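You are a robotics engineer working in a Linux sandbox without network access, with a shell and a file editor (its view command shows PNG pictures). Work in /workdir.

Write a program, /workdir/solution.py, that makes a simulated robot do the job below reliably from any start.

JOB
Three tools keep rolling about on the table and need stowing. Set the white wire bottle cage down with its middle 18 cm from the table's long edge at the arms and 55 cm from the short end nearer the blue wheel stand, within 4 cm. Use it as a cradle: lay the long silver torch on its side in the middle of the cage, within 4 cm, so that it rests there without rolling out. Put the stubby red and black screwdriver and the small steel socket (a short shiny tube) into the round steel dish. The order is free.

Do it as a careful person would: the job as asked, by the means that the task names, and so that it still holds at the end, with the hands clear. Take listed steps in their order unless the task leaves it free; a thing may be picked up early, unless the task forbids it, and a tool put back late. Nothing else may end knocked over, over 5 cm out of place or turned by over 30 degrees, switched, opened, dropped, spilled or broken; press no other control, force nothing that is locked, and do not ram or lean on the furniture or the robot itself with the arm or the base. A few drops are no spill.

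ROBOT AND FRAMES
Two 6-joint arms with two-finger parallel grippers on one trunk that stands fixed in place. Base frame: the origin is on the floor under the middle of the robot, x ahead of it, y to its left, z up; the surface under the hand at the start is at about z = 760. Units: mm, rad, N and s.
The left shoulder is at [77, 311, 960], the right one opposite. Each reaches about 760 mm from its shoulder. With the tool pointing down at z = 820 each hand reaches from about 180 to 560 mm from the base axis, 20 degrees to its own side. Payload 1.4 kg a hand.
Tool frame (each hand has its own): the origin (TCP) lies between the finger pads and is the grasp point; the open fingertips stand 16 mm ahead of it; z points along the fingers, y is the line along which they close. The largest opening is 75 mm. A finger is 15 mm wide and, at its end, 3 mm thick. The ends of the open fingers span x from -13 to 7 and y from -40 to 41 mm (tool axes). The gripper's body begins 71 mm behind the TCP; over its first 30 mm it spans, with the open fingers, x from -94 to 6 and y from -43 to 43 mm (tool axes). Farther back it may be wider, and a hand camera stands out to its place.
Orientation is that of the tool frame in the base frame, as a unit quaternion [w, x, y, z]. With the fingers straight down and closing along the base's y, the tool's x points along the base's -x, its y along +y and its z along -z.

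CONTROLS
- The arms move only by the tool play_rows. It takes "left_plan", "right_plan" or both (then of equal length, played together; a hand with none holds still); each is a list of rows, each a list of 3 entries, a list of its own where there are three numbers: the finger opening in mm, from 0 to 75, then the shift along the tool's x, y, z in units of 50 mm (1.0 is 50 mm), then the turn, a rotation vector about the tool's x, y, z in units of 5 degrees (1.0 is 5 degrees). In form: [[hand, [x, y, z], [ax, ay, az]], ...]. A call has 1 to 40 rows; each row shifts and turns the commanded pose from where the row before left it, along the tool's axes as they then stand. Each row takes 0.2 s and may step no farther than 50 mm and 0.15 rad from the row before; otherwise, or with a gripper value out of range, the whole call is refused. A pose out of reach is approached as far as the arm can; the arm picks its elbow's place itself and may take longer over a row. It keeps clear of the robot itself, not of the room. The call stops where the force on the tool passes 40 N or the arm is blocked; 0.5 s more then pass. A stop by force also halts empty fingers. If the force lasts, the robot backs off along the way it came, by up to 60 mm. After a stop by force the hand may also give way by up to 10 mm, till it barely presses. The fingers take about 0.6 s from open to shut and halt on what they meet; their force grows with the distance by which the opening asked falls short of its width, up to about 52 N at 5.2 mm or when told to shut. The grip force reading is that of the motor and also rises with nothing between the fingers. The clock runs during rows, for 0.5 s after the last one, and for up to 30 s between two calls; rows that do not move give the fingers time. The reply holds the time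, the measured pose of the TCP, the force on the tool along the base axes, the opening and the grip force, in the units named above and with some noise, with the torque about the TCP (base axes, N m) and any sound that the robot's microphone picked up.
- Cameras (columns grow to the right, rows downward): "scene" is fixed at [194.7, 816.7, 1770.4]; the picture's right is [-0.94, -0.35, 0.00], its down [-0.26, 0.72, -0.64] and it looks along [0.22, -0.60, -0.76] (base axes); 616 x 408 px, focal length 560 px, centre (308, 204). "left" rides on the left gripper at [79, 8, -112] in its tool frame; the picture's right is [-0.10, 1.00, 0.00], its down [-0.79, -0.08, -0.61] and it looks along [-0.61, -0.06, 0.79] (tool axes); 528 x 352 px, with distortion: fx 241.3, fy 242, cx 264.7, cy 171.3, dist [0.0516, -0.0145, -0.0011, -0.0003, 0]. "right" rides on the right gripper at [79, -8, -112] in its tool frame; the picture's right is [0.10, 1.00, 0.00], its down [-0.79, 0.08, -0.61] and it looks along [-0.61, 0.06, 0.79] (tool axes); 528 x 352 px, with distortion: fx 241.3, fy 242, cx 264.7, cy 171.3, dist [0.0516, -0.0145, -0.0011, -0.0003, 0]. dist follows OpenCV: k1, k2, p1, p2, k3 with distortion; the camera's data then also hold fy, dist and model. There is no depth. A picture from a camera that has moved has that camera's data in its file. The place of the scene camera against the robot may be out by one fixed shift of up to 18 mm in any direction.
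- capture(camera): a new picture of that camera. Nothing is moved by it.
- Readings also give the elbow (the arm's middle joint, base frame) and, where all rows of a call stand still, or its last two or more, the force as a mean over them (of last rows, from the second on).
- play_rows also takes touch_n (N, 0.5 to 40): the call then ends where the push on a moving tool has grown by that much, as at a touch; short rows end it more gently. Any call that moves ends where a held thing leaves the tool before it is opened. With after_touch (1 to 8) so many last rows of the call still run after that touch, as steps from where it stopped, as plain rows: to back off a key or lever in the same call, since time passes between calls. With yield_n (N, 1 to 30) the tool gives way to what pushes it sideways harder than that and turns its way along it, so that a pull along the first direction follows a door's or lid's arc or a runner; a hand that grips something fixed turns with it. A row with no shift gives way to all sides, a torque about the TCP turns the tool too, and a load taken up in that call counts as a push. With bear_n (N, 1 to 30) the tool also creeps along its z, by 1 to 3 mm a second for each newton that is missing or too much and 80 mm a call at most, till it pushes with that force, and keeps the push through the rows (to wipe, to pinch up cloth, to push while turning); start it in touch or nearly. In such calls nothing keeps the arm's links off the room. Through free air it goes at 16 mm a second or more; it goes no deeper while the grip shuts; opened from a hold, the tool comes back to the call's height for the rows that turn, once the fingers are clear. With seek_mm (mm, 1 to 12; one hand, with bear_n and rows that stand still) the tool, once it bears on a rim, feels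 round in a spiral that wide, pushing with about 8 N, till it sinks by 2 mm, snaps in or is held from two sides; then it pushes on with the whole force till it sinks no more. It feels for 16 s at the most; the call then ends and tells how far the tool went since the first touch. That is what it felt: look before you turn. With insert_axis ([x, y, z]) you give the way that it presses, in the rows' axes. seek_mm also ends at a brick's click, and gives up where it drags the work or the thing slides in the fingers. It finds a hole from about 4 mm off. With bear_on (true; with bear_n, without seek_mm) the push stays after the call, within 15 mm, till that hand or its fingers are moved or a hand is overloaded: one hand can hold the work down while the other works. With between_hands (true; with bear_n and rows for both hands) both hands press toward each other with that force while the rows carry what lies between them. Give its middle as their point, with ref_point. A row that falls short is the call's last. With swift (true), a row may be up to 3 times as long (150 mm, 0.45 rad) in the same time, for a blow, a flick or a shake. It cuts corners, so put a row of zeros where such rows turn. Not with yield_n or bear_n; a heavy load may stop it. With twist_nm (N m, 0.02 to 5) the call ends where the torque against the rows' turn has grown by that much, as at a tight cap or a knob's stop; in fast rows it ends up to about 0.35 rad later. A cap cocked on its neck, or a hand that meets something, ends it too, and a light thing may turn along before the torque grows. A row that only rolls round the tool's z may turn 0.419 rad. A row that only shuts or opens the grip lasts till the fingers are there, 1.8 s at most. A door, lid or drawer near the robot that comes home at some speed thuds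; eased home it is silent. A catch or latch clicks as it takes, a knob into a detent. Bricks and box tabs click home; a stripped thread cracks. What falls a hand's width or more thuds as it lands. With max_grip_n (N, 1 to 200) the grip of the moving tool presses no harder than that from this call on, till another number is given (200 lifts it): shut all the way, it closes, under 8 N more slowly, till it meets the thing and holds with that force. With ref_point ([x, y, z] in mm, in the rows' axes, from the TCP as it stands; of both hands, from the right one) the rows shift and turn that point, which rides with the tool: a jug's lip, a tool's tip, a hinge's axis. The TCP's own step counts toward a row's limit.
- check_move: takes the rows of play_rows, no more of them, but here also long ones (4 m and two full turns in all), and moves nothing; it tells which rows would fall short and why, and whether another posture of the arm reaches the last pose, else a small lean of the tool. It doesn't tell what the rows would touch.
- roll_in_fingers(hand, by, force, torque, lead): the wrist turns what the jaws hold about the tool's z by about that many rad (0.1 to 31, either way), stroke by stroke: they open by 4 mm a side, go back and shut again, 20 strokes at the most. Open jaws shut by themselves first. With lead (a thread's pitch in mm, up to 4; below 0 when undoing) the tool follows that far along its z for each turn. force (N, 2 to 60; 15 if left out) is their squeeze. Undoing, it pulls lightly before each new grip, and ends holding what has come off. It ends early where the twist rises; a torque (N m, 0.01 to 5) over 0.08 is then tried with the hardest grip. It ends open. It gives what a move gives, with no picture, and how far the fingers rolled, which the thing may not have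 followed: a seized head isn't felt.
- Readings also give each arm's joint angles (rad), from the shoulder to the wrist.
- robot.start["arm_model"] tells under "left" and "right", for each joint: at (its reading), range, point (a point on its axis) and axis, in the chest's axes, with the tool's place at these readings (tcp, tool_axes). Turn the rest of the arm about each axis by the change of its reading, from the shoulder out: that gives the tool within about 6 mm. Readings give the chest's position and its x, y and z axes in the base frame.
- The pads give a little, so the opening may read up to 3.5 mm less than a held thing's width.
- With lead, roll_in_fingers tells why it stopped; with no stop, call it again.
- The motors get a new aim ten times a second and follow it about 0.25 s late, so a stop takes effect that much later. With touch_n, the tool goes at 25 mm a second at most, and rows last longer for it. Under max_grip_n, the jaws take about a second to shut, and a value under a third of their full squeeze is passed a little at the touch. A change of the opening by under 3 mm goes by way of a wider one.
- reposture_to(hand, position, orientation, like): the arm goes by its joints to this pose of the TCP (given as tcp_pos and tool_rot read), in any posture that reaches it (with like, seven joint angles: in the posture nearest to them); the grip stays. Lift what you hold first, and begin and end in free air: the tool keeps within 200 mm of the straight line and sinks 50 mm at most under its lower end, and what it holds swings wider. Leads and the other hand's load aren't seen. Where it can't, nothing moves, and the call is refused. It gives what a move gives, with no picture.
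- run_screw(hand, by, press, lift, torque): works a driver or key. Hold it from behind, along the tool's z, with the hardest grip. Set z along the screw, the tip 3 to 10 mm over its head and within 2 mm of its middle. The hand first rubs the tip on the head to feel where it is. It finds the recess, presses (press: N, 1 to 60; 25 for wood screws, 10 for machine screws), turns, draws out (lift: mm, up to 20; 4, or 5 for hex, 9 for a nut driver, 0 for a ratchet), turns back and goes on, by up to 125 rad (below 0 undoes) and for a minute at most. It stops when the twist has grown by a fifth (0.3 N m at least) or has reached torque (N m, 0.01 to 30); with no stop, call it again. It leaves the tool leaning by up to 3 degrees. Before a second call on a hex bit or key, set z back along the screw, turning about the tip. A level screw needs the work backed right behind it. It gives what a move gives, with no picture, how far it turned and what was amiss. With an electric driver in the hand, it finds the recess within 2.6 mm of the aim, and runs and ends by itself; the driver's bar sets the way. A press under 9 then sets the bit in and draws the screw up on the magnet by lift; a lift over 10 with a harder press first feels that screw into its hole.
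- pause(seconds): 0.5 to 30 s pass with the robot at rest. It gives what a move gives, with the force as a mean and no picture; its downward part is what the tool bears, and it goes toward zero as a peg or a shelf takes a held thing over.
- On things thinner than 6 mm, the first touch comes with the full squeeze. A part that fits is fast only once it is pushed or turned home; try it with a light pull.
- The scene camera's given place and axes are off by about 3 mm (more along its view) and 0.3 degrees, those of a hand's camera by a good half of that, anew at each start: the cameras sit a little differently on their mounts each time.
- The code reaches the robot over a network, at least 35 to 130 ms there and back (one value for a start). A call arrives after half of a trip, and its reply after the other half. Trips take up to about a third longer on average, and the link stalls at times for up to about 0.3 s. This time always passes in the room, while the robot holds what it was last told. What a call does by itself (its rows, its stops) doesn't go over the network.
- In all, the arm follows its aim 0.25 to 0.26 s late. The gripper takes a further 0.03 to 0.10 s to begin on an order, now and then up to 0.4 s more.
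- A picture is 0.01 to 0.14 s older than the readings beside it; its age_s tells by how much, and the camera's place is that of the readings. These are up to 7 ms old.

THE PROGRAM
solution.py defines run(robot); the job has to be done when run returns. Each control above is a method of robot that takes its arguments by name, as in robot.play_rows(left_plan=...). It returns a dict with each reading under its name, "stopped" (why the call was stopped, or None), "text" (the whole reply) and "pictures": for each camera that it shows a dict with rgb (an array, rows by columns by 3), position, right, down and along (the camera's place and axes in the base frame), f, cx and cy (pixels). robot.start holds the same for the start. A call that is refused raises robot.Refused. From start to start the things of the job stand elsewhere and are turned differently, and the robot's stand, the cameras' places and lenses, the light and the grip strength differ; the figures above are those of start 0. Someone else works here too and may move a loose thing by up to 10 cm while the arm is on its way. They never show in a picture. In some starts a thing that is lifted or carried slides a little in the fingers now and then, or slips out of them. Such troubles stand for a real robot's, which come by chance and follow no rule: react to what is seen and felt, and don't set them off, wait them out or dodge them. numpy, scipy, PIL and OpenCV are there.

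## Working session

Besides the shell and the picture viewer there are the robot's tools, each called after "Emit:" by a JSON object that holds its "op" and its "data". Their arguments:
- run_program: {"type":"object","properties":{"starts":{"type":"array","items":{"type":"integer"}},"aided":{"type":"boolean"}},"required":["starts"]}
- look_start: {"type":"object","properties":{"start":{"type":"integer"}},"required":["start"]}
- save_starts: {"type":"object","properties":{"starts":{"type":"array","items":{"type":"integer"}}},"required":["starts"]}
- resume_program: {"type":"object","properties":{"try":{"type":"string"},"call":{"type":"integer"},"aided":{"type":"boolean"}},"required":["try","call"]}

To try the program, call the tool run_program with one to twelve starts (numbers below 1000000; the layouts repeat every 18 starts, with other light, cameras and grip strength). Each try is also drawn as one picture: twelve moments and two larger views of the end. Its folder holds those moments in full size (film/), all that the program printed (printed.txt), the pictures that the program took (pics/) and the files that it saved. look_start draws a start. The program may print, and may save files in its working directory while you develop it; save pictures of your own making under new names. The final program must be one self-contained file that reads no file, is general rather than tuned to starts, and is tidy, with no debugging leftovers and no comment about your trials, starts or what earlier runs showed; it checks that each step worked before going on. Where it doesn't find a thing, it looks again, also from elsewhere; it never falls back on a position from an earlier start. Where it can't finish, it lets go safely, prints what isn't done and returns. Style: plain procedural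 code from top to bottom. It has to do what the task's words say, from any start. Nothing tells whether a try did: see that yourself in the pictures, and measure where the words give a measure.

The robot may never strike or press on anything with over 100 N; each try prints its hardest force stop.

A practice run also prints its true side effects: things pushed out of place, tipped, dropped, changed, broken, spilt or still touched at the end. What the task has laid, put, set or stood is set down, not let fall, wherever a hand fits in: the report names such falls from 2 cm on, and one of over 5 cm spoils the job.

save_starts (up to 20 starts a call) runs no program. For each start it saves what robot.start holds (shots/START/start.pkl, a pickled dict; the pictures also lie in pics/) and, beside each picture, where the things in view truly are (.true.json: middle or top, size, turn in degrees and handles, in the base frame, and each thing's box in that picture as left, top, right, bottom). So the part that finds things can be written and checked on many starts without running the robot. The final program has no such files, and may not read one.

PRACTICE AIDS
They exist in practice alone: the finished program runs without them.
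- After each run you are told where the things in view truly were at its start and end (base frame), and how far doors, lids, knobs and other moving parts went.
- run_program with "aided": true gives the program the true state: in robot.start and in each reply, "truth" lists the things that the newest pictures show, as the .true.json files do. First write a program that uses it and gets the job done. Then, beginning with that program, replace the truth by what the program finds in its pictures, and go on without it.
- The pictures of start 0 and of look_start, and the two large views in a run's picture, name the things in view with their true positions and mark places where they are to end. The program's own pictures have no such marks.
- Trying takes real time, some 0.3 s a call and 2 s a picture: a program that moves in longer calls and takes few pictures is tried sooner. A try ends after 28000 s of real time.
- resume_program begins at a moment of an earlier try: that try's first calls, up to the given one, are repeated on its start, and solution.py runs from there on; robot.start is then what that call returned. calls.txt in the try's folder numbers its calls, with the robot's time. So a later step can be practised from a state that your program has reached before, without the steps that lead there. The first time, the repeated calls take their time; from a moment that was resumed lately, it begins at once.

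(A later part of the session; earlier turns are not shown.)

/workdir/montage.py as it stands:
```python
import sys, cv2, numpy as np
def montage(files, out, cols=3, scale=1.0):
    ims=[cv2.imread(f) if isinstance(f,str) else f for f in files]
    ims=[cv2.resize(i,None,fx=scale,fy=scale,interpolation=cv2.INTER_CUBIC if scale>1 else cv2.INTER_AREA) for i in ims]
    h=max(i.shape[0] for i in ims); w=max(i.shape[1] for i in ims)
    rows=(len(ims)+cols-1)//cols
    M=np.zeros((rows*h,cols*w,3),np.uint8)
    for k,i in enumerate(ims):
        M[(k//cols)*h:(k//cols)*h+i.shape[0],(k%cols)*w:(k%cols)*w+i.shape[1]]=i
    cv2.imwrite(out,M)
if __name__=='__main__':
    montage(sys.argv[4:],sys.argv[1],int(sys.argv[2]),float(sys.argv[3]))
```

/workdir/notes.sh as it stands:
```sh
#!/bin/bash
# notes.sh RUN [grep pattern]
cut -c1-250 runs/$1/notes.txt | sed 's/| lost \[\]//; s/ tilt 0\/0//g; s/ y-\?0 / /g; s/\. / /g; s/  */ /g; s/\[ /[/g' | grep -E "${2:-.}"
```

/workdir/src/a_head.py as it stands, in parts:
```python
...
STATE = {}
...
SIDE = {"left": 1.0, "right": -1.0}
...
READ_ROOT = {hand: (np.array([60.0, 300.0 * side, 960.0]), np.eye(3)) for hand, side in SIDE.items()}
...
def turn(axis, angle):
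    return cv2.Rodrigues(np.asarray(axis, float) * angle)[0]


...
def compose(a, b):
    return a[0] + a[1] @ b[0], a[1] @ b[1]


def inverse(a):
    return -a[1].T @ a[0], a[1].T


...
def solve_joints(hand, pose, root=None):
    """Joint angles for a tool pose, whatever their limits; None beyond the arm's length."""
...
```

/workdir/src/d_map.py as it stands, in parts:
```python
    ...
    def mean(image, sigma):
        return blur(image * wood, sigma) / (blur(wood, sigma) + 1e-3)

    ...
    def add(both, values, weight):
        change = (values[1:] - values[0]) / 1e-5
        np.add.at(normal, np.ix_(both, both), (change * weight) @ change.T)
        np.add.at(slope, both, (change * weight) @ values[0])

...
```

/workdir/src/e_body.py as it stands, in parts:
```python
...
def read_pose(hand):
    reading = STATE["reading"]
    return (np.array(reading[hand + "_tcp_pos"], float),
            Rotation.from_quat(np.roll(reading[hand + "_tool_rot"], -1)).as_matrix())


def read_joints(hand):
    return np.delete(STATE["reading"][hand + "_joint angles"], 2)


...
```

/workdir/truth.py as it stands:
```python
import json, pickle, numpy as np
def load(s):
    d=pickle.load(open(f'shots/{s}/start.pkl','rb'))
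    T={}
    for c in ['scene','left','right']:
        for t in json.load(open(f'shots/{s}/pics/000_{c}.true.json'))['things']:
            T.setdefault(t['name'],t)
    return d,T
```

View /workdir/v/a.png

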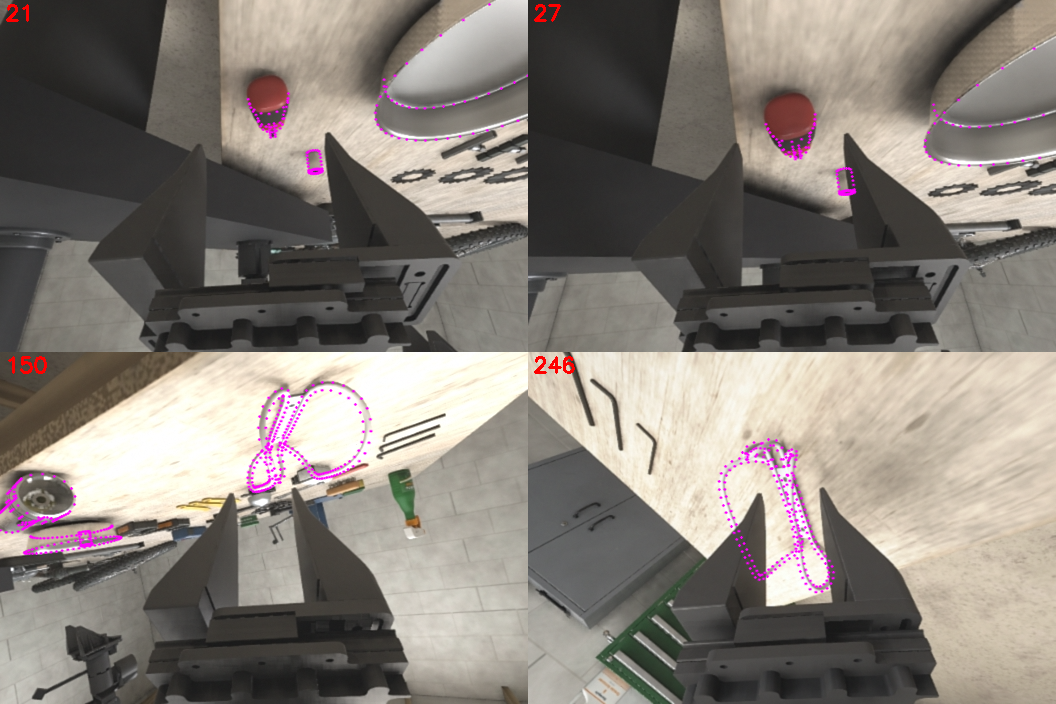

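```bash
cd /workdir; cat calls.py; python calls.py 014_start7 146 162; python calls.py 014_start7 242 258; ./notes.sh 014_start7 'PICK cage|short'
```

```text
from dev import *
L=pickle.load(open(f'runs/{sys.argv[1]}/log.pkl','rb'))
a,b=(int(sys.argv[2]),int(sys.argv[3])) if len(sys.argv)>2 else (0,999)
for i,e in enumerate(L):
    if not a<=i<=b: continue
    if e[0]=='capture':
        T={t['name']:t for t in e[2].get('truth') or []}
        print(i,'capture',e[1],[(k,T[n]['centre'],T[n]['yaw'],T[n]['tilt']) for k,n in NAMES.items() if n in T])
    elif e[0]=='play_rows':
        h='left' if 'left_plan' in e[1] else 'right'; r=e[2]
        print(i,h[0],len(e[1][h+'_plan']),'op',e[1][h+'_plan'][0][0],e[1].get('touch_n',''),'t',r['t'],r[h+'_tcp_pos'],'F',r[h+'_contact_force'],'gap',r[h+'_finger_gap'],r[h+'_gripper_force'],(r['stopped'] or '')[:60],r.get('sound',''))
146 l 2 op 35.0  t 242.2 [635.8, 341.1, 847.7] F [-11.6, -5.0, -0.2] gap 35.2 0.0  
147 l 1 op 35.0  t 243.0 [631.7, 341.1, 839.5] F [4.1, 0.6, -0.5] gap 35.2 0.1  
148 l 1 op 35.0  t 243.8 [630.5, 340.6, 845.1] F [8.3, 3.5, -0.4] gap 35.2 0.2  
149 l 1 op 35.0  t 244.6 [631.2, 340.1, 847.7] F [-7.4, -2.3, -1.6] gap 35.2 0.0  
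150 capture left [('cage', [703.0, 262.0, 794.0], 103.0, 0), ('torch', [435.0, 115.0, 782.0], 57.0, 0), ('screwdriver', [246.0, -92.0, 776.0], -120.0, 0), ('socket', [411.0, -158.0, 788.0], -34.0, 0)]
152 l 1 op 35.0  t 245.4 [635.9, 338.4, 845.7] F [9.3, 3.5, 0.0] gap 35.2 0.0  
153 l 1 op 35.0  t 246.4 [636.4, 338.9, 848.4] F [-11.7, -4.4, -1.3] gap 35.2 0.1  
154 l 1 op 35.0  t 247.7 [636.7, 339.0, 845.0] F [-13.4, -4.3, -0.8] gap 35.2 0.0  
155 l 1 op 35.0  t 249.7 [636.8, 338.9, 841.3] F [7.7, 3.3, 0.6] gap 35.2 0.2  
156 l 7 op 35.0  t 251.9 [654.6, 301.9, 812.5] F [-6.5, -1.6, 1.2] gap 35.2 0.3  
157 l 1 op 35.0  t 252.9 [657.2, 303.1, 811.1] F [-6.5, -2.0, -0.1] gap 35.2 0.0  
158 l 1 op 35.0  t 254.0 [657.3, 303.3, 808.0] F [-1.5, -0.7, 0.0] gap 35.2 0.1  
159 l 1 op 35.0  t 254.9 [655.7, 304.3, 809.4] F [-4.2, -2.0, -1.5] gap 35.2 0.0  
160 l 1 op 35.0  t 255.9 [658.6, 305.0, 816.3] F [-3.5, -0.3, 1.1] gap 35.2 0.0  
242 l 2 op 35.0  t 416.3 [652.4, 195.3, 851.9] F [0.3, -0.8, 2.4] gap 35.1 0.0  
243 l 1 op 35.0  t 417.2 [648.9, 196.3, 849.4] F [-0.5, -1.1, -1.8] gap 35.1 0.0  
244 l 1 op 35.0  t 418.1 [650.1, 197.0, 849.9] F [6.5, -0.9, 0.0] gap 35.1 0.0  
245 l 1 op 35.0  t 419.0 [649.7, 197.7, 849.6] F [8.4, -2.0, 0.0] gap 35.1 0.0  
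246 capture left [('cage', [703.0, 262.0, 794.0], 103.0, 0), ('torch', [435.0, 115.0, 782.0], 57.0, 0), ('screwdriver', [246.0, -92.0, 776.0], -120.0, 0), ('socket', [411.0, -158.0, 788.0], -34.0, 0)]
248 l 1 op 35.0  t 421.6 [656.3, 197.0, 848.5] F [-7.2, 0.8, 1.0] gap 35.1 0.1  
249 l 1 op 35.0  t 422.5 [655.2, 195.8, 840.9] F [-14.6, 1.4, 0.9] gap 35.1 0.1  
250 l 1 op 35.0  t 423.5 [655.3, 196.1, 842.0] F [7.5, -2.1, 0.6] gap 35.1 0.1  
251 l 1 op 35.0  t 424.4 [653.3, 196.5, 837.4] F [5.0, -0.9, -0.6] gap 35.1 0.1  
252 l 7 op 35.0  t 426.5 [676.4, 194.2, 799.0] F [-15.9, 0.7, 1.3] gap 35.1 0.1  
253 l 1 op 35.0  t 427.5 [681.1, 193.1, 802.1] F [-2.0, 0.2, -0.1] gap 35.1 0.1  
254 l 1 op 35.0  t 428.5 [677.5, 192.9, 795.4] F [12.8, -2.1, -3.0] gap 35.1 0.0  
255 l 1 op 35.0  t 429.4 [676.9, 194.0, 794.4] F [0.9, -0.7, -1.4] gap 35.1 0.0  
256 l 1 op 35.0  t 430.3 [677.2, 194.1, 796.5] F [-3.1, 0.0, -1.3] gap 35.1 0.0  
101 t=189 close_in short 0.8 [0.5 0.5 0.5] F [0.3, 0.2, 3.1]
133 t=214 close_in short 1.2 [-0.7 0.7 0.6] F [-2.5, -2.1, -0.3]
141 t=220 PICK cage left at [60 37 58.] lean (51, 9) cost 2.5 open 35.0 
161 t=256 close_in short 7.4 [2.7 -4.4 5.4] F [-3.5, -0.3, 1.1]
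237 t=395 PICK cage left at [-53 39 45.] lean (29, -29) cost 2.7 open 35.0 
257 t=430 close_in short 7.8 [-2 -7.3 -1.7] F [-3.1, 0.0, -1.3]
335 t=571 PICK cage left at [-53 39 45.] lean (29, -29) cost 2.7 open 35.0 
355 t=608 close_in short 6.9 [-1.2 -6.8 -0.3] F [-0.6, -0.5, 0.7]
433 t=749 PICK cage left at [60 37 58.] lean (51, 9) cost 2.5 open 35.0 
452 t=783 close_in short 5.8 [0.1 -4.6 -3.6] F [12.7, 3.1, -1.9]
532 t=938 PICK cage left at [60 37 58.] lean (45, 23) cost 2.8 open 35.0 
551 t=968 close_in short 6.6 [-0.1 -6.6 -0.6] F [2.7, 0.7, 0.5]
```

```bash
cd /workdir; cat dev.py; cat > t_aim.py <<'E'
"""t_aim.py RUN a b: aim minus reading, in mm and in joint space"""
from dev import *
np.set_printoptions(precision=1,suppress=True,linewidth=200)
L=pickle.load(open(f'runs/{sys.argv[1]}/log.pkl','rb')); a,b=int(sys.argv[2]),int(sys.argv[3])
STATE['reading']=L[0][1]; aim={h:read_pose(h) for h in SIDE}
for i,e in enumerate(L):
    if e[0]!='play_rows': continue
    h='left' if 'left_plan' in e[1] else 'right'; STATE['reading']=e[2]
    for o,s,r in e[1][h+'_plan']: aim[h]=compose(aim[h],(np.array(s)*50,turn(np.radians(np.array(r)*5),1.0)))
    if e[2]['stopped']: aim[h]=read_pose(h)
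    if a<=i<=b:
        q=read_joints(h); qa=solve_joints(h,aim[h],READ_ROOT[h])
        print(i,len(e[1][h+'_plan']),'lead',aim[h][0]-read_pose(h)[0],'q',(q*1000).round(),'aim-q mrad',None if qa is None else (1000*(qa-q)).round(), e[2]['text'][:0])
E
export OMP_NUM_THREADS=1; python t_aim.py 014_start7 144 161; python t_aim.py 014_start7 240 257
```

```text
import glob,pickle,time,sys,json
for f in sorted(glob.glob('/workdir/src/*.py')): exec(compile(open(f).read(),f,'exec'))
from montage import montage
from truth import load
np.set_printoptions(precision=2,suppress=True,linewidth=170)
NAMES={'cage':'bottle cage','torch':'torch','screwdriver':'stubby screwdriver','socket':'13 mm socket','dish':'steel parts dish'}
def true_table(t):
    a=np.radians(t['yaw']); u=np.array([np.cos(a),np.sin(a)]); n=np.array([-u[1],u[0]]); return np.array(t['top'][:2])-560*u-125*n,u,n
def true_things(T):
    out={}
    for k,n in NAMES.items():
        if n in T:
            t=T[n]; out[k]=resting(k,*t['centre'][:2],np.radians(t['yaw']),int(k=='socket' and t.get('tilt',0)>45),max(0,t['foot_top_z'][0]-760) if k in PROFILE else 0)
    return out
class Replay:
    Refused=Exception
    def __init__(s,start): s.start=start
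KEEP=('rgb','pose','matrix','dist','shape','free','clear','grey','camera')
def replay(run,each=None):
    """views of a logged run as calibrated at the time, with truth and load"""
    L=pickle.load(open(f'/workdir/runs/{run}/log.pkl','rb')); begin(Replay(L[0][1])); out=[]
    for i,e in enumerate(L):
        if e[0]!='capture': continue
        STATE['reading']=e[3]; STATE['load']=e[4]; v=make_view(e[1],e[2]['pictures'][e[1]])
        if e[1] in SIDE: calibrate_with(v)
        w={k:v[k] for k in KEEP}; w.update(truth={t['name']:t for t in e[2].get('truth') or []},load=e[4],things=e[5],tag=f'{run}:{i}',table=STATE['table'],live=v,tool=tool_pose(e[1]) if e[1] in SIDE else None)
        out.append(w)
        if each: each(w,v)
    for w in out:
        v=w.pop('live'); w['final']=v['pose'] if w['camera'] in SIDE else STATE['views'][0]['pose']
    return out
def start_views(s):
    d,T=load(s); begin(Replay(d)); out=[]
    for v in STATE['views']:
        w={k:v[k] for k in KEEP}; w.update(truth=T,load=None,things={},tag=f's{s}:{v["camera"]}',table=STATE['table'],final=v['pose'],tool=None); out.append(w)
    return out
146 2 lead [-2.8 16.4 -4.3] q [ -229.  1166.   658.  1014.   761. -1314.] aim-q mrad [-30.  -5.  28. -22.   0.  10.] 
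147 1 lead [-2.6 21.5  4.9] q [ -230.  1152.   716.   981.   761. -1319.] aim-q mrad [-37. -19.  17.  -6.   7.   9.] 
148 1 lead [-0.8 21.7  7.8] q [ -230.  1122.   756.   955.   763. -1295.] aim-q mrad [-35. -15.  -5.   6.  13.  12.] 
149 1 lead [-0.6 21.7  6.4] q [ -229.  1124.   742.   967.   764. -1297.] aim-q mrad [-34. -17.   4.  -4.  17.  10.] 
152 1 lead [-0.8 18.8  1.6] q [ -222.  1115.   766.   918.   778. -1278.] aim-q mrad [-28.   1. -10.   8.  13.   8.] 
153 1 lead [-2. 19. -5.] q [ -222.  1127.   731.   951.   777. -1288.] aim-q mrad [-31.  21. -24.  16.   8.   6.] 
154 1 lead [-2.9 18.2 -6.8] q [ -222.  1140.   719.   956.   777. -1286.] aim-q mrad [-32.  24. -25.  17.   3.   5.] 
155 1 lead [-3.5 17.8 -4.4] q [ -223.  1164.   686.   977.   773. -1292.] aim-q mrad [-31.   5.   4.   1.   2.  10.] 
156 7 lead [-0.3 19.1 -9.3] q [ -150.  1232.   674.   850.   792. -1189.] aim-q mrad [-30.  25. -17.   0.  13.  10.] 
157 1 lead [-1.4 20.8 -7.3] q [ -152.  1250.   644.   859.   798. -1190.] aim-q mrad [-31.  11.   0.  -5.  14.   6.] 
158 1 lead [-2.2 20.7 -2.4] q [ -152.  1241.   675.   829.   798. -1190.] aim-q mrad [-32.   9. -14.  19.  12.   2.] 
159 1 lead [-1.5 20.9 -0.8] q [ -154.  1244.   660.   853.   798. -1192.] aim-q mrad [-32.   9. -20.  20.  12.  -1.] 
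160 1 lead [-3.6 20.4 -6.5] q [ -154.  1260.   604.   890.   798. -1203.] aim-q mrad [-32. -10.  38. -20.  12.   7.] 
242 2 lead [  1.5  23.1 -12.3] q [ 119.  988.  972.  726. 1630. 1672.] aim-q mrad [-36.  37. -35.  31.  11.  -2.] 
243 1 lead [ 4.1 20.9  0.4] q [ 119.  990.  969.  744. 1635. 1663.] aim-q mrad [-32.  17. -38.  32.  14.  -1.] 
244 1 lead [ 3.9 21.7  1.5] q [ 120.  988.  972.  735. 1642. 1655.] aim-q mrad [-36.   8. -23.  21.   5.   1.] 
245 1 lead [ 4.1 21.2  2.5] q [ 119.  988.  974.  733. 1641. 1655.] aim-q mrad [-37.   1. -11.  11.  -0.   5.] 
248 1 lead [ 2.8 20.9 -9.5] q [ 117.  998.  970.  703. 1639. 1655.] aim-q mrad [-35.  32. -31.  24.  -2.   7.] 
249 1 lead [ 1.8 20.8 -5.4] q [ 119. 1025.  941.  728. 1637. 1655.] aim-q mrad [-35.  19. -24.  25.  -2.   9.] 
250 1 lead [ 2.6 21.5  0.1] q [ 119. 1021.  944.  726. 1635. 1655.] aim-q mrad [-37.   7. -16.  20.   0.   9.] 
251 1 lead [ 3.8 21.7  4.8] q [ 117. 1019.  967.  710. 1634. 1658.] aim-q mrad [-35.   2. -27.  30.   4.   8.] 
252 7 lead [ 2.4 22.8 -6.1] q [ 117. 1206.  754.  735. 1635. 1663.] aim-q mrad [-35.  27. -35.  26.   5.  -0.] 
253 1 lead [ 1.6 23.4 -6.7] q [ 119. 1225.  709.  749. 1635. 1655.] aim-q mrad [-37.  15.  -8.   9.   7.   1.] 
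254 1 lead [ 3.4 23.7  2. ] q [ 120. 1213.  757.  717. 1639. 1655.] aim-q mrad [-37.  11. -34.  36.   5.   3.] 
255 1 lead [ 4.2 23.2  5.5] q [ 119. 1215.  757.  721. 1639. 1655.] aim-q mrad [-37.  11. -49.  46.   4.   5.] 
256 1 lead [ 4.7 22.6  6.1] q [ 117. 1218.  738.  740. 1635. 1655.] aim-q mrad [-35.   6. -34.  30.   6.   7.] 
```

```bash
cd /workdir; cat > t_aim2.py <<'E'
from dev import *
np.set_printoptions(precision=0,suppress=True,linewidth=200)
for run in sys.argv[1:]:
    L=pickle.load(open(f'runs/{run}/log.pkl','rb'))
    STATE['reading']=L[0][1]; aim={h:read_pose(h) for h in SIDE}; D={h:[] for h in SIDE}; stops=0
    for i,e in enumerate(L):
        if e[0]!='play_rows': continue
        h='left' if 'left_plan' in e[1] else 'right'; STATE['reading']=e[2]
        for o,s,r in e[1][h+'_plan']: aim[h]=compose(aim[h],(np.array(s)*50,turn(np.radians(np.array(r)*5),1.0)))
        if e[2]['stopped']: aim[h]=read_pose(h); stops+=1
        q=read_joints(h); qa=solve_joints(h,aim[h],READ_ROOT[h])
        if qa is not None: D[h].append(np.r_[1000*(qa-q),aim[h][0]-read_pose(h)[0],np.linalg.norm(aim[h][0]-read_pose(h)[0])])
    for h in SIDE:
        d=np.array(D[h]); print(run,h[0],len(d),'stops',stops,'mean',d.mean(0),'sd',d.std(0),'max',d[:,-1].max().round(), 'first',d[0][:6])
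E
export OMP_NUM_THREADS=1; python t_aim2.py $(cd runs; ls -d 014_* | grep -v start21)
```

```text
014_start1 l 33 stops 0 mean [ 0.  1. -1. -0.  3. -0. -0.  0. -0.  6.] sd [ 4. 13. 10. 11.  5.  4.  3.  2.  6.  4.] max 23.0 first [ 3. -7. -3.  5. -4.  7.]
014_start1 r 75 stops 0 mean [ 1.  1. -2. -5.  1. -1.  1.  1.  1.  6.] sd [ 3. 12. 10. 11.  4.  4.  4.  2.  6.  4.] max 25.0 first [ -9. -12.   5.   5.  -6.  -6.]
014_start10 l 36 stops 0 mean [ 0. -6. -2. -3. -0. -1.  1. -1.  4.  8.] sd [ 3. 14. 13. 13.  4.  5.  3.  2.  7.  5.] max 19.0 first [ -3.  -8. -11.   8.  -5.   5.]
014_start10 r 108 stops 0 mean [-2.  4.  2. -7.  5. -3.  0. -1. -2.  8.] sd [ 5. 16. 10. 12. 15.  5.  4.  3.  9.  6.] max 26.0 first [-10.  -7.   0.   5.  -6.  -9.]
014_start11 l 32 stops 0 mean [ 0.  2. -1. -0.  1.  0. -1. -0. -1.  7.] sd [ 5. 13.  7.  7.  5.  4.  2.  2.  6.  3.] max 16.0 first [ 3. -9. -8.  4.  3.  2.]
014_start11 r 78 stops 0 mean [-2.  3. -4. -3. -4. -3.  1.  1.  0.  6.] sd [ 3. 12.  9.  8.  7.  5.  3.  2.  5.  4.] max 21.0 first [-2. -6.  3. -0. -5. -4.]
014_start13 l 34 stops 0 mean [-3. -3. -8. -2.  6. -3.  3. -0.  4.  8.] sd [ 2. 11. 12.  9.  8.  4.  4.  2.  6.  5.] max 20.0 first [ -6. -10.   7.  -1.  -1.  -6.]
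014_start13 r 99 stops 0 mean [-1.  2.  0. -3. -1. -1.  0.  0. -1.  6.] sd [ 4. 14.  8.  9.  5.  4.  2.  2.  6.  3.] max 19.0 first [ -4. -12.  -9.   5.  -1.  -4.]
014_start16 l 32 stops 0 mean [-1.  6. -9.  5. -3. -4.  0. -0. -1.  7.] sd [ 3. 15. 10.  9.  6.  4.  2.  2.  7.  3.] max 15.0 first [-2. -5.  4.  7.  1. -5.]
014_start16 r 82 stops 0 mean [ 0. -1. -3. -4. -2.  1.  2.  1.  2.  6.] sd [ 3. 11.  9. 10.  5.  4.  4.  3.  5.  4.] max 28.0 first [-3. -6. -0.  4. -5. -3.]
014_start36 l 65 stops 0 mean [ 1. -1. -2. -6. -2.  1.  2. -2.  1.  7.] sd [ 4. 11.  9. 11.  5.  5.  3.  3.  6.  4.] max 18.0 first [ -4.  -4. -14.   8.  -6.   8.]
014_start36 r 60 stops 0 mean [-1.  3. -2.  0. -1. -1.  0.  0. -0.  5.] sd [ 3. 12.  8.  5.  3.  4.  3.  2.  5.  3.] max 18.0 first [-3. -7. -7.  5. -0.  0.]
014_start4 l 65 stops 0 mean [-2.  2. -9.  1. -1. -1.  2. -1.  2.  7.] sd [ 3. 12. 10. 10.  6.  6.  3.  2.  7.  5.] max 24.0 first [ -4. -11. -10.   6.  -6.  12.]
014_start4 r 97 stops 0 mean [ 2.  0.  1. -5.  4.  1.  0.  0. -0.  5.] sd [ 3. 12.  8.  7.  5.  4.  3.  2.  5.  3.] max 18.0 first [-4. -7. -7.  2. -4. -4.]
014_start6 l 108 stops 0 mean [-1.  1. -3.  3. -4. -1.  0. -0.  1.  5.] sd [ 3. 11.  9.  9.  6.  5.  2.  2.  4.  3.] max 16.0 first [ -0. -13.   8.  -1.  -5.   7.]
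014_start6 r 1 stops 0 mean [ -9.  -8.   7.  -5.  -4. -11.  -2.  -2.   0.   3.] sd [0. 0. 0. 0. 0. 0. 0. 0. 0. 0.] max 3.0 first [ -9.  -8.   7.  -5.  -4. -11.]
014_start7 l 278 stops 0 mean [-32.   5. -27.  25.  -3.   6.   6.  10.   4.  17.] sd [10. 12. 16. 13. 11.  7.  7.  8.  6.  5.] max 26.0 first [ -1.  -7. -10.   8.   4.   3.]
014_start7 r 70 stops 0 mean [ 0. -2. -2. -0. -1.  1. -0.  1.  1.  4.] sd [ 4. 11.  7.  5.  7.  6.  2.  2.  3.  2.] max 11.0 first [ 1. -8.  2. -3. -5. -3.]
014_start8 l 69 stops 0 mean [-0.  1. -6. -3. -1.  2.  2. -1.  2.  7.] sd [ 4. 12. 12. 10.  8.  5.  3.  3.  6.  4.] max 21.0 first [  6. -12.  -6.   5.  -0.   7.]
014_start8 r 53 stops 0 mean [-1.  3. -1. -1.  1.  0.  0. -0. -1.  6.] sd [ 4. 16.  6. 11.  5.  5.  2.  2.  6.  4.] max 19.0 first [ -9. -10.   6.   5.  -5. -12.]
014_start9 l 60 stops 0 mean [ 1. -1. -3. -1. -5. -0.  0. -2.  2.  7.] sd [ 3. 13.  8. 10.  5.  5.  3.  3.  6.  4.] max 16.0 first [ -4.  -5. -13.   7.  -6.   2.]
014_start9 r 64 stops 0 mean [-2. -1. -1. -0. -0. -2.  1. -0.  0.  4.] sd [ 3. 10.  7.  7.  5.  5.  2.  1.  3.  2.] max 7.0 first [ -5.  -7.  -5.   1. -10.  -4.]
```

```bash
cd /workdir; export OMP_NUM_THREADS=1; python t_aim.py 014_start7 0 146 | cut -c1-140 | head -50; python - <<'E'
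import pickle
L=pickle.load(open('/workdir/runs/014_start7/log.pkl','rb'))
import re
seen=set()
for i,e in enumerate(L):
    if e[0]=='play_rows':
        t=re.sub(r'[-\d.]+','#',e[2]['text'])
        if t not in seen: seen.add(t); print(i,e[2]['text'][:700].replace('\n',' | ')); print()
E
```

```text
1 8 lead [-0.9  0.6  3.5] q [-595.   47. 1648. 1496. 1588.   -9.] aim-q mrad [ -1.  -7. -10.   8.   4.   3.] 
2 13 lead [0.2 1.  1. ] q [-606.   42. 1648. 1379. 1510.   24.] aim-q mrad [ 1. -8.  2. -3. -5. -3.] 
5 16 lead [ 4.4 -1.9 -1.9] q [ 148.  534. 1396.  749. 1602.   -9.] aim-q mrad [  4.  20. -23.   1.   1.   1.] 
8 8 lead [-0.1 -0.6  6. ] q [ 494.  534. 1351. 1127. 1585.  -40.] aim-q mrad [ -2.  -9. -11.  12.  -8.  -4.] 
11 17 lead [-2.7 -1.3  1.6] q [-599.   58. 1609. 1522. 1587.  -10.] aim-q mrad [ -2. -11.   5.   4.  -3.  -1.] 
12 16 lead [-0.   1.6 -1.6] q [ 564.  269. 1656. 1253. 1370.  990.] aim-q mrad [ -2.   4.   3.  -7. -10.   1.] 
15 9 lead [-1.7 -1.4 -0.8] q [ 284. -456. 2309. 1368. 1401.  707.] aim-q mrad [-4. -5.  6.  2.  3. -2.] 
19 11 lead [-0.9 -3.6  1.4] q [-604.   47. 1649. 1368. 1501.   17.] aim-q mrad [-10.   9. -13.   8.   4.  -9.] 
20 35 lead [-0.8 -2.  -1.7] q [  850.   496.  1707.   829.  1086. -1234.] aim-q mrad [ 2.  5. -1. -5. -8. -8.] 
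23 3 lead [-1.   2.1 -3.9] q [  916.   583.  1738.   667.  1087. -1171.] aim-q mrad [  1.   4.  11. -10.   6.   6.] 
24 1 lead [2.8 1.  4.1] q [  913.   581.  1758.   649.  1094. -1164.] aim-q mrad [ -5. -10.  -1.   4.   6.   4.] 
25 1 lead [ 5.6 -0.3  5.9] q [  909.   581.  1749.   667.  1094. -1166.] aim-q mrad [ -7. -13.  -5.  -1.   7.  -4.] 
26 1 lead [ 6.  -1.6  7.6] q [  906.   581.  1747.   653.  1096. -1166.] aim-q mrad [ -6. -15.  -7.   1.   6.  -5.] 
29 5 lead [ 3.4 -2.4  8.3] q [  850.   494.  1716.   794.  1096. -1220.] aim-q mrad [ -6. -10. -17.  16. -10. -12.] 
30 3 lead [ 1.7 -2.7  7.4] q [  789.   436.  1628.   986.  1075. -1302.] aim-q mrad [ -2. -12.  -8.   1.  -9.  -2.] 
31 2 lead [ 1.2 -2.4  6.7] q [  787.   436.  1627.   986.  1072. -1302.] aim-q mrad [ -0. -12.  -7.   1.  -6.  -2.] 
32 35 lead [-1.5  0.9  3.4] q [-602.   47. 1621. 1531. 1571.  -12.] aim-q mrad [ -4.  -1. -12.  13.   5.   2.] 
33 15 lead [-1.2  1.4 -1.2] q [ 298.  485. 1765. 1192. 1108.  801.] aim-q mrad [ 3.  8. -0.  1. -5.  1.] 
37 15 lead [-2.2 -0.7  3.2] q [-611.   45. 1646. 1388. 1506.    7.] aim-q mrad [ -3. -15.   2.   0.   5.  -3.] 
38 35 lead [-0.6 -1.  -1.2] q [  846.   490.  1705.   838.  1086. -1220.] aim-q mrad [ -0.   4.   1.  -3. -10. -11.] 
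41 3 lead [-1.5  0.8 -5.1] q [  909.   574.  1742.   668.  1087. -1168.] aim-q mrad [  3.  10.   7. -11.   2.   5.] 
42 1 lead [-0.3  1.3 -4.5] q [  909.   574.  1756.   653.  1089. -1164.] aim-q mrad [ 2. 12. -1. -4.  7.  6.] 
43 1 lead [ 1.3 -0.1 -2. ] q [  909.   576.  1754.   656.  1096. -1159.] aim-q mrad [  0.  11. -11.   5.   5.   3.] 
44 1 lead [ 1.1 -0.7 -1.1] q [  909.   576.  1751.   654.  1096. -1161.] aim-q mrad [ -1.  11. -13.  11.  -1.  -5.] 
47 5 lead [ 4.3 -2.9  8.5] q [  859.   494.  1724.   799.  1096. -1218.] aim-q mrad [ -8.  -8. -21.  17. -11. -10.] 
48 3 lead [ 3.4 -0.3  7.1] q [  798.   435.  1630.   981.  1077. -1292.] aim-q mrad [-10. -12. -10.   8. -13.  -6.] 
49 2 lead [ 3.1 -0.7  6.5] q [  796.   433.  1630.   981.  1073. -1293.] aim-q mrad [ -8. -10. -10.   8.  -9.  -5.] 
50 35 lead [-6.6  4.1  4.1] q [-576.   51. 1614. 1524. 1569.  -21.] aim-q mrad [-24.   1. -15.  27.  15.  21.] 
51 15 lead [-1.7  1.4 -2.1] q [ 309.  487. 1761. 1204. 1124.  806.] aim-q mrad [ 3.  7.  5. -4. -8.  3.] 
55 15 lead [-1.  -1.9  3.2] q [-604.   45. 1651. 1398. 1504.   21.] aim-q mrad [ -4. -14.  -0.  -3.   6.  -7.] 
56 34 lead [ 8.9  4.2 -2.9] q [  883.   447.  1759.   806.  1087. -1187.] aim-q mrad [-30.  22. -21.  15. -11.   1.] 
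59 3 lead [14.2  3.6 -0.7] q [  920.   581.  1747.   663.  1087. -1166.] aim-q mrad [-35.  17. -25.   8.  -5.   4.] 
60 1 lead [17.4  5.6  5.1] q [  913.   579.  1745.   663.  1089. -1171.] aim-q mrad [-42.   4. -27.  21.  -1.  -0.] 
61 1 lead [15.7  6.   4.9] q [  908.   581.  1745.   663.  1089. -1175.] aim-q mrad [-39.  -0. -22.  17.   4.   7.] 
62 1 lead [15.   6.2  5.2] q [  909.   579.  1747.   663.  1100. -1169.] aim-q mrad [-39.  -2. -21.  17.  -3.   6.] 
65 5 lead [14.5  4.1  8.3] q [  857.   496.  1719.   803.  1100. -1222.] aim-q mrad [-40.   0. -35.  28. -13.  -0.] 
66 3 lead [13.7  5.1  9.1] q [  801.   433.  1642.   974.  1082. -1288.] aim-q mrad [-40.   3. -41.  31. -13.  -4.] 
67 2 lead [13.   5.1  8.3] q [  803.   433.  1642.   974.  1082. -1292.] aim-q mrad [-39.   1. -35.  25. -13.   4.] 
68 35 lead [-5.1  5.8  7.8] q [-572.  108. 1566. 1529. 1576.   21.] aim-q mrad [-28.  -2. -29.  28.  13.  20.] 
69 15 lead [-1.8  1.5 -2.6] q [ 311.  489. 1751. 1216. 1131.  808.] aim-q mrad [  1.   7.   9.  -7. -12.  -1.] 
73 15 lead [-1.8 -3.   3.3] q [-604.   42. 1649. 1396. 1503.   23.] aim-q mrad [ -9. -10.  -5.   2.   3. -14.] 
74 35 lead [ 9.2  5.2 -3.1] q [  883.   438.  1754.   815.  1100. -1178.] aim-q mrad [-33.  22. -18.  14. -15.   0.] 
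77 3 lead [12.7  3.  -0.5] q [  918.   578.  1754.   658.  1096. -1159.] aim-q mrad [-37.  18. -27.  12. -18.   1.] 
78 1 lead [15.6  5.2  4.4] q [  911.   578.  1740.   667.  1091. -1166.] aim-q mrad [-43.   3. -22.  15. -16.  -4.] 
79 1 lead [14.3  7.3  4.4] q [  904.   578.  1749.   663.  1091. -1173.] aim-q mrad [-42.  -1. -17.  19. -10.  -1.] 
80 1 lead [15.3  4.4  7.2] q [  902.   576.  1749.   661.  1091. -1175.] aim-q mrad [-38.  -2. -29.  25.  -7.   5.] 
83 5 lead [14.7  4.3  9.2] q [  850.   497.  1712.   810.  1082. -1230.] aim-q mrad [-42.  -2. -34.  27. -14.  -6.] 
84 3 lead [13.5  4.9  8.3] q [  792.   433.  1637.   981.  1073. -1302.] aim-q mrad [-40.  -1. -30.  18. -15.  -1.] 
85 2 lead [12.8  4.9  7.1] q [  791.   429.  1637.   979.  1070. -1302.] aim-q mrad [-37.   2. -27.  17. -12.   1.] 
88 35 lead [-6.2  5.4  5.7] q [-576.  106. 1564. 1524. 1571.   17.] aim-q mrad [-27.  -7. -15.  20.  13.  22.] 
1 t: 2.8 | left_tcp_pos: [246.6, 429.9, 1015.4] | left_tool_rot: [-0.026, -0.289, 0.957, 0.001] | left_contact_force: [-2.7, 0.2, -3.4] | left_wrist_torque: [-0.04, -0.08, -0.09] | left_finger_gap: 75.0 | left_gripper_force: 0.0 | left_joint angles: [-0.595, 0.047, 0.0, 1.648, 1.496, 1.588, -0.009] | left_elbow: [86.5, 319.5, 1224.3] | right_tcp_pos: [305.6, -132.3, 994.1] | right_tool_rot: [0.003, -0.001, 1.0, 0.007] | right_contact_force: [0.0, -0.3, -1.5] | right_wrist_torque: [0.0, 0.02, 0.01] | right_finger_gap: 75.1 | right_gripper_force: 0.1 | right_joint angles: [0.52, 0.23, 0.0, 1.51, 1.389, 1.56, 0.518] | right_elbow: [129.7, -261.0, 1214.5] | left joints allow a turn about the tool's z of: [2.094, -2.094] | chest posi

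2 t: 6.0 | left_tcp_pos: [246.8, 429.7, 1015.5] | left_tool_rot: [-0.026, -0.288, 0.957, 0.0] | left_contact_force: [-0.4, 0.8, -1.4] | left_wrist_torque: [-0.02, -0.06, -0.01] | left_finger_gap: 75.0 | left_gripper_force: 0.0 | left_joint angles: [-0.593, 0.047, 0.0, 1.648, 1.496, 1.588, -0.009] | left_elbow: [86.5, 319.5, 1224.3] | right_tcp_pos: [276.2, -436.2, 1012.0] | right_tool_rot: [0.044, 0.308, 0.95, 0.019] | right_contact_force: [3.0, -1.7, 2.6] | right_wrist_torque: [-0.05, 0.04, -0.03] | right_finger_gap: 75.1 | right_gripper_force: 0.1 | right_joint angles: [-0.606, 0.042, 0.0, 1.648, 1.379, 1.51, 0.024] | right_elbow: [88.2, -320.1, 1223.3] | right joints allow a turn about the tool's z of: [2.094, -2.094] | chest

31 t: 65.1 | left_tcp_pos: [302.9, -3.8, 896.0] | left_tool_rot: [0.107, 0.843, 0.476, -0.227] | left_contact_force: [1.0, -0.9, -1.2] | left_mean force: [0.51, -1.32, -1.49] | left_wrist_torque: [0.08, -0.03, 0.04] | left_finger_gap: 75.0 | left_gripper_force: 0.0 | left_joint angles: [0.787, 0.436, 0.0, 1.627, 0.986, 1.072, -1.302] | left_elbow: [155.9, 207.6, 1199.3] | right_tcp_pos: [279.3, -437.1, 1010.1] | right_tool_rot: [0.046, 0.304, 0.951, 0.022] | right_contact_force: [-1.7, 2.0, -1.7] | right_mean force: [-1.69, 2.17, -1.58] | right_wrist_torque: [-0.01, -0.05, -0.05] | right_finger_gap: 75.1 | right_gripper_force: 0.2 | right_joint angles: [-0.606, 0.051, 0.0, 1.646, 1.368, 1.503, 0.016] | right_elbow: [85.6, -316.7,

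50 t: 107.2 | left_tcp_pos: [250.6, 424.5, 1022.5] | left_tool_rot: [-0.022, -0.273, 0.962, -0.008] | left_contact_force: [2.1, 0.6, 0.3] | left_wrist_torque: [-0.03, -0.02, 0.0] | left_finger_gap: 75.2 | left_gripper_force: 0.0 | left_joint angles: [-0.576, 0.051, 0.0, 1.614, 1.524, 1.569, -0.021] | left_elbow: [89.0, 320.5, 1223.4] | left hand out of reach, approached as far as the arm can: row 35 (row 35: joint 4 at its end (1 is at the shoulder); short by 6.0 mm and 0.035 rad) | right_tcp_pos: [274.2, -436.5, 1012.5] | right_tool_rot: [0.04, 0.303, 0.952, 0.021] | right_contact_force: [1.8, -0.7, -0.2] | right_wrist_torque: [0.02, -0.02, -0.05] | right_finger_gap: 75.1 | right_gripper_force: 0.0 | right_joint angles: [-0.

102 t: 190.3 | left_tcp_pos: [262.7, 430.6, 1020.7] | left_tool_rot: [-0.024, -0.294, 0.955, -0.007] | left_contact_force: [1.4, 0.8, -0.4] | left_mean force: [1.47, 0.57, 0.1] | left_wrist_torque: [-0.01, -0.01, -0.07] | left_finger_gap: 75.1 | left_gripper_force: 0.0 | left_joint angles: [-0.576, 0.105, 0.0, 1.564, 1.524, 1.571, 0.019] | left_elbow: [98.0, 327.1, 1223.3] | right_tcp_pos: [224.7, -203.4, 779.5] | right_tool_rot: [-0.04, -0.578, 0.815, -0.015] | right_contact_force: [-0.2, 0.7, 1.5] | right_mean force: [-0.05, 0.95, 1.92] | right_wrist_torque: [-0.03, 0.03, 0.01] | right_finger_gap: 22.8 | right_gripper_force: 0.0 | right_joint angles: [0.674, 0.271, 0.0, 2.449, 0.504, 1.595, -0.559] | right_elbow: [133.2, -243.7,
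```

```bash
cd /workdir; for r in runs/014_*; do echo $(basename $r) $(grep -o 'short [0-9.inf]*' $r/notes.txt | cut -d' ' -f2); done; python - <<'E'
import pickle,glob,re
for f in sorted(glob.glob('/workdir/runs/01[34]_*/log.pkl')):
    L=pickle.load(open(f,'rb'))
    for i,e in enumerate(L):
        if e[0]=='play_rows':
            for l in e[2]['text'].split('\n'):
                if not re.match(r'(t|(left|right)_[\w ]+|chest \w+|(left|right) joints allow[^:]*):',l): print(f.split('/')[3],i,l[:200])
E
./notes.sh 014_start1 'PICK|PLACE|grip|MISH'
```

```text
014_start1 1.6 1.2 0.7 1.1 1.5 2.6 1.3
014_start10 1.0 9.3 1.2 2.6 1.2 1.0 1.2 1.6
014_start11 1.0 2.2 1.0 0.8 1.2 0.9 0.8 1.4
014_start13 0.7 0.7 0.8 2.3 2.1 2.5 3.8 0.8
014_start16 1.4 0.8 0.9 0.7 1.4 1.0 1.5 1.4
014_start21 1.6 1.5 1.0 0.5 1.2 1.6 0.5
014_start36 0.9 2.5 0.7 1.2 1.6 1.5 1.2 1.2
014_start4 1.2 1.4 0.5 2.1 1.2 1.4 1.4 1.0 1.4 1.1
014_start6 0.2 1.2 0.9 2.8 1.3 0.9 1.1
014_start7 0.8 1.2 7.4 7.8 6.9 5.8 6.6
014_start8 1.5 1.4 1.1 2.7 2.5 0.7 1.5 0.8
014_start9 0.9 1.3 0.9 0.8 0.6 1.5 1.4 3.9
014_start7 50 left hand out of reach, approached as far as the arm can: row 35 (row 35: joint 4 at its end (1 is at the shoulder); short by 6.0 mm and 0.035 rad)
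18 t=44 PICK screwdriver right at [-26 -0 5.] lean (0, 0) cost 0.0 open 64.0 
41 t=67 grip screwdriver [0.5 0.8] tcp moved [0 -0 -1.] rot [0 0 -0.] e[0 -2 -4] tilt 7/1 gap 34.5
43 t=67 PLACE [466 -154 794.] lean (0, 0) open 53.0 
47 t=72 grip screwdriver [0.5 0.8] tcp moved [0 0 -0.] rot [-0 1 -0.] e[0 -1 -4] y-1 tilt 6/1 gap 34.5
49 t=72 PLACE [465 -154 794.] lean (1, 0) open 53.0 
64 t=87 PICK socket right at [7 -1 -0.] lean (10, 0) cost 0.1 open 48.0 
82 t=106 grip socket [0.4 0.3] tcp moved [-0 -1 -1.] rot [0 1 -0.] e[2 -1 0] tilt 1/0 gap 16.2
84 t=106 PLACE [473 -109 795.] lean (11, 0) open 48.0 
88 t=110 grip socket [0.5 0.5] tcp moved [-3 0 -2.] rot [-1 48 -1.] e[-1 -5 2] y118 tilt 48/2 gap 16.0
90 t=110 MISHAP no way to set the socket down
91 t=110 MISHAP no way to set the socket down
92 t=110 MISHAP no way to set the socket down
101 t=128 PICK cage left at [60 -37 58.] lean (45, -23) cost 2.8 open 35.0 
123 t=164 grip cage [0.4 0.9] tcp moved [-0 0 3.] rot [-1 4 2.] e[0 -2 1] tilt 23/24 gap 4.5
125 t=164 PLACE [551 45 821.] lean (39, 3) open 35.0 
129 t=171 grip cage [0.4 0.9] tcp moved [0 0 1.] rot [0 0 -1.] e[-1 -1 0] tilt 1/1 gap 4.5
131 t=171 PLACE [551 45 822.] lean (39, 3) open 35.0 
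149 t=190 PICK torch right at [76 -0 2.] lean (30, 0) cost 0.6 open 74.0 
170 t=219 grip torch [0.3 0.8] tcp moved [0 0 0.] rot [-0 0 0.] e[3 3 0] y1 tilt 7/4 gap 43.1
172 t=219 PLACE [522 -0 790.] lean (31, 0) open 74.0 
176 t=227 grip torch [0.2 0.8] tcp moved [0 0 0.] rot [-0 0 0.] e[4 1 0] y1 tilt 3/1 gap 43.1
178 t=227 PLACE [522 -0 790.] lean (31, 0) open 74.0 
```

```bash
cd /workdir; cat > t_end.py <<'E'
"""t_end.py RUN...: last truth of aided runs"""
from dev import *
np.set_printoptions(precision=0,suppress=True)
for run in sys.argv[1:]:
    try: L=pickle.load(open(f'runs/{run}/log.pkl','rb'))
    except Exception: continue
    T={}
    for e in L:
        if e[0]=='capture': T.update({t['name']:t for t in e[2].get('truth') or []}); last=e
    c,t=T['bottle cage'],T['torch']; R=turn(Z,np.radians(c['yaw']))
    b=compose(inverse(last[5]['cage']),last[5]['torch'])
    print(run,'torch in cage',(np.array(t['centre'])-c['centre'])@R,'yaw',(t['yaw']-c['yaw']+180)%360-180,'tilt',t['tilt'],c['tilt'],'believed',b[0],'z',t['centre'][2])
E
python t_end.py $(cd runs; ls -d 014_*); ./notes.sh 014_start4 'PICK|PLACE|grip|MISH|short' | tail -14;  ./notes.sh 014_start11 'torc' | tail -12
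```

```text
014_start1 torch in cage [30.  1. -9.] yaw 0.0 tilt 1 0 believed [30. -0. 24.] z 785.0
014_start10 torch in cage [27.  1. -8.] yaw -1.0 tilt 5 0 believed [26. -0. 24.] z 786.0
014_start11 torch in cage [ 30.   0. -10.] yaw 0.0 tilt 10 0 believed [29. -3. 24.] z 784.0
014_start13 torch in cage [25.  0. -7.] yaw 0.0 tilt 9 0 believed [24. -1. 24.] z 787.0
014_start16 torch in cage [26.  2. -7.] yaw -2.0 tilt 2 0 believed [24.  1. 24.] z 787.0
014_start36 torch in cage [27.  1. -8.] yaw 0.0 tilt 1 0 believed [26.  2. 24.] z 786.0
014_start4 torch in cage [31. -0. -9.] yaw 0.0 tilt 12 0 believed [31. -1. 24.] z 785.0
014_start6 torch in cage [24.  1. -8.] yaw -2.0 tilt 31 0 believed [23.  6. 24.] z 786.0
014_start7 torch in cage [-83. 294. -12.] yaw -46.0 tilt 0 0 believed [-81. 295.  20.] z 782.0
014_start8 torch in cage [22.  1. -7.] yaw -2.0 tilt 17 0 believed [22.  3. 24.] z 787.0
014_start9 torch in cage [25.  0. -8.] yaw 0.0 tilt 1 0 believed [24.  3. 24.] z 786.0
170 t=192 PICK cage right at [60 -37 58.] lean (30, 5) cost 1.1 open 35.0 
186 t=220 close_in short 1.4 [1.2 -0 -0.8] F [0.8, 0.0, -0.1]
192 t=224 grip cage [0.5 0.8] tcp moved [1 1 -1.] rot [6 -0 2.] e[0 -1 -1] tilt 3/3 gap 4.0
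194 t=224 PLACE [510 -24 817.] lean (31, 9) open 35.0 
198 t=230 grip cage [0.5 0.9] tcp moved [0 0 0.] rot [1 0 0.] e[-1 0 -1] tilt 1/1 gap 4.0
200 t=230 PLACE [510 -24 817.] lean (32, 10) open 35.0 
209 t=244 close_in short 1.0 [-0.7 0.2 -0.7] F [-0.2, -0.7, 2.0]
217 t=252 PICK torch left at [65 -0 8.] lean (10, 0) cost 0.6 open 74.0 
232 t=286 close_in short 1.4 [-0.2 1.4 0.3] F [-8.7, 3.0, -0.5]
238 t=291 grip torch [0.4 0.6] tcp moved [1 -0 1.] rot [-0 1 -0.] e[-2 -1 -3] tilt 2/1 gap 43.2
240 t=291 PLACE [507 -66 797.] lean (20, 17) open 74.0 
245 t=307 grip torch [0.5 0.6] tcp moved [-0 0 -0.] rot [0 -0 -0.] e[2 0 -2] tilt 3/17 gap 43.2
247 t=307 PLACE [507 -66 797.] lean (20, 17) open 74.0 
260 t=323 close_in short 1.1 [0.9 -0.6 0.1] F [-1.7, 2.8, -0.8]
85 t=112 see right+scene 2s | dish 0.64 e[0 1 0] | scre 0.65 e[-1 2 -2] y-2 tilt 6/0 | torc 0.57 e[1 0 -2] y1 tilt 3/0 | cage 0.43 e[-1 -1 0] 
101 t=126 see right 1s | dish 0.80 e[0 0 0] | scre 0.69 e[-1 1 -2] tilt 6/0 | torc 0.52 e[1 0 -2] tilt 3/0 | sock 0.50 e[1 -1 0] 
125 t=157 see left+scene 1s | dish 0.69 | scre 0.66 e[-1 1 -2] tilt 6/0 | torc 0.55 e[1 0 -2] tilt 3/0 | sock 0.37 e[1 -1 0] 
149 t=177 PICK torch right at [76 -0 2.] lean (30, 0) cost 0.6 open 74.0 
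153 t=188 see right 1s | dish 0.62 e[-1 1 0] | torc 0.51 e[1 0 -2] tilt 3/0 | cage 0.52 e[0 -2 0] | sock 0.36 e[1 0 0] 
159 t=195 see right 0s | dish 0.58 e[0 1 0] | torc 0.47 e[1 1 -2] tilt 3/0 | cage 0.46 e[0 -2 0] 
169 t=205 grip torch [0.3 0.8] tcp moved [0 0 0.] rot [0 0 0.] e[0 1 -2] y1 tilt 7/3 gap 43.0
175 t=214 grip torch [0.2 0.8] tcp moved [0 0 0.] rot [0 0 0.] e[-1 1 -2] tilt 3/9 gap 43.0
193 t=234 see right 2s | dish 0.55 e[0 1 0] | scre 0.61 e[-2 2 -2] tilt 6/0 | torc 0.27 e[-1 -1 0] tilt 3/10 | cage 0.60 e[1 -3 0] | sock 0.39 e[0 0 0] 
196 t=240 see right 2s | dish 0.86 e[-1 0 0] | scre 0.81 e[-2 1 -2] y-1 tilt 6/0 | torc 0.34 e[-4 -2 0] tilt 3/10 | sock 0.42 e[1 -1 0] | lost ['cage']
199 t=247 see right 1s | torc 0.42 e[-3 -1 0] y-1 tilt 3/10 | cage 0.59 e[0 -1 0] 
202 t=253 see scene 1s | dish 0.72 | scre 0.72 e[-2 1 -2] y-1 tilt 6/0 | torc 0.39 e[-3 -1 0] y1 tilt 3/10 | cage 0.50 e[0 -1 0] | sock 0.33 e[1 -1 0] 
```

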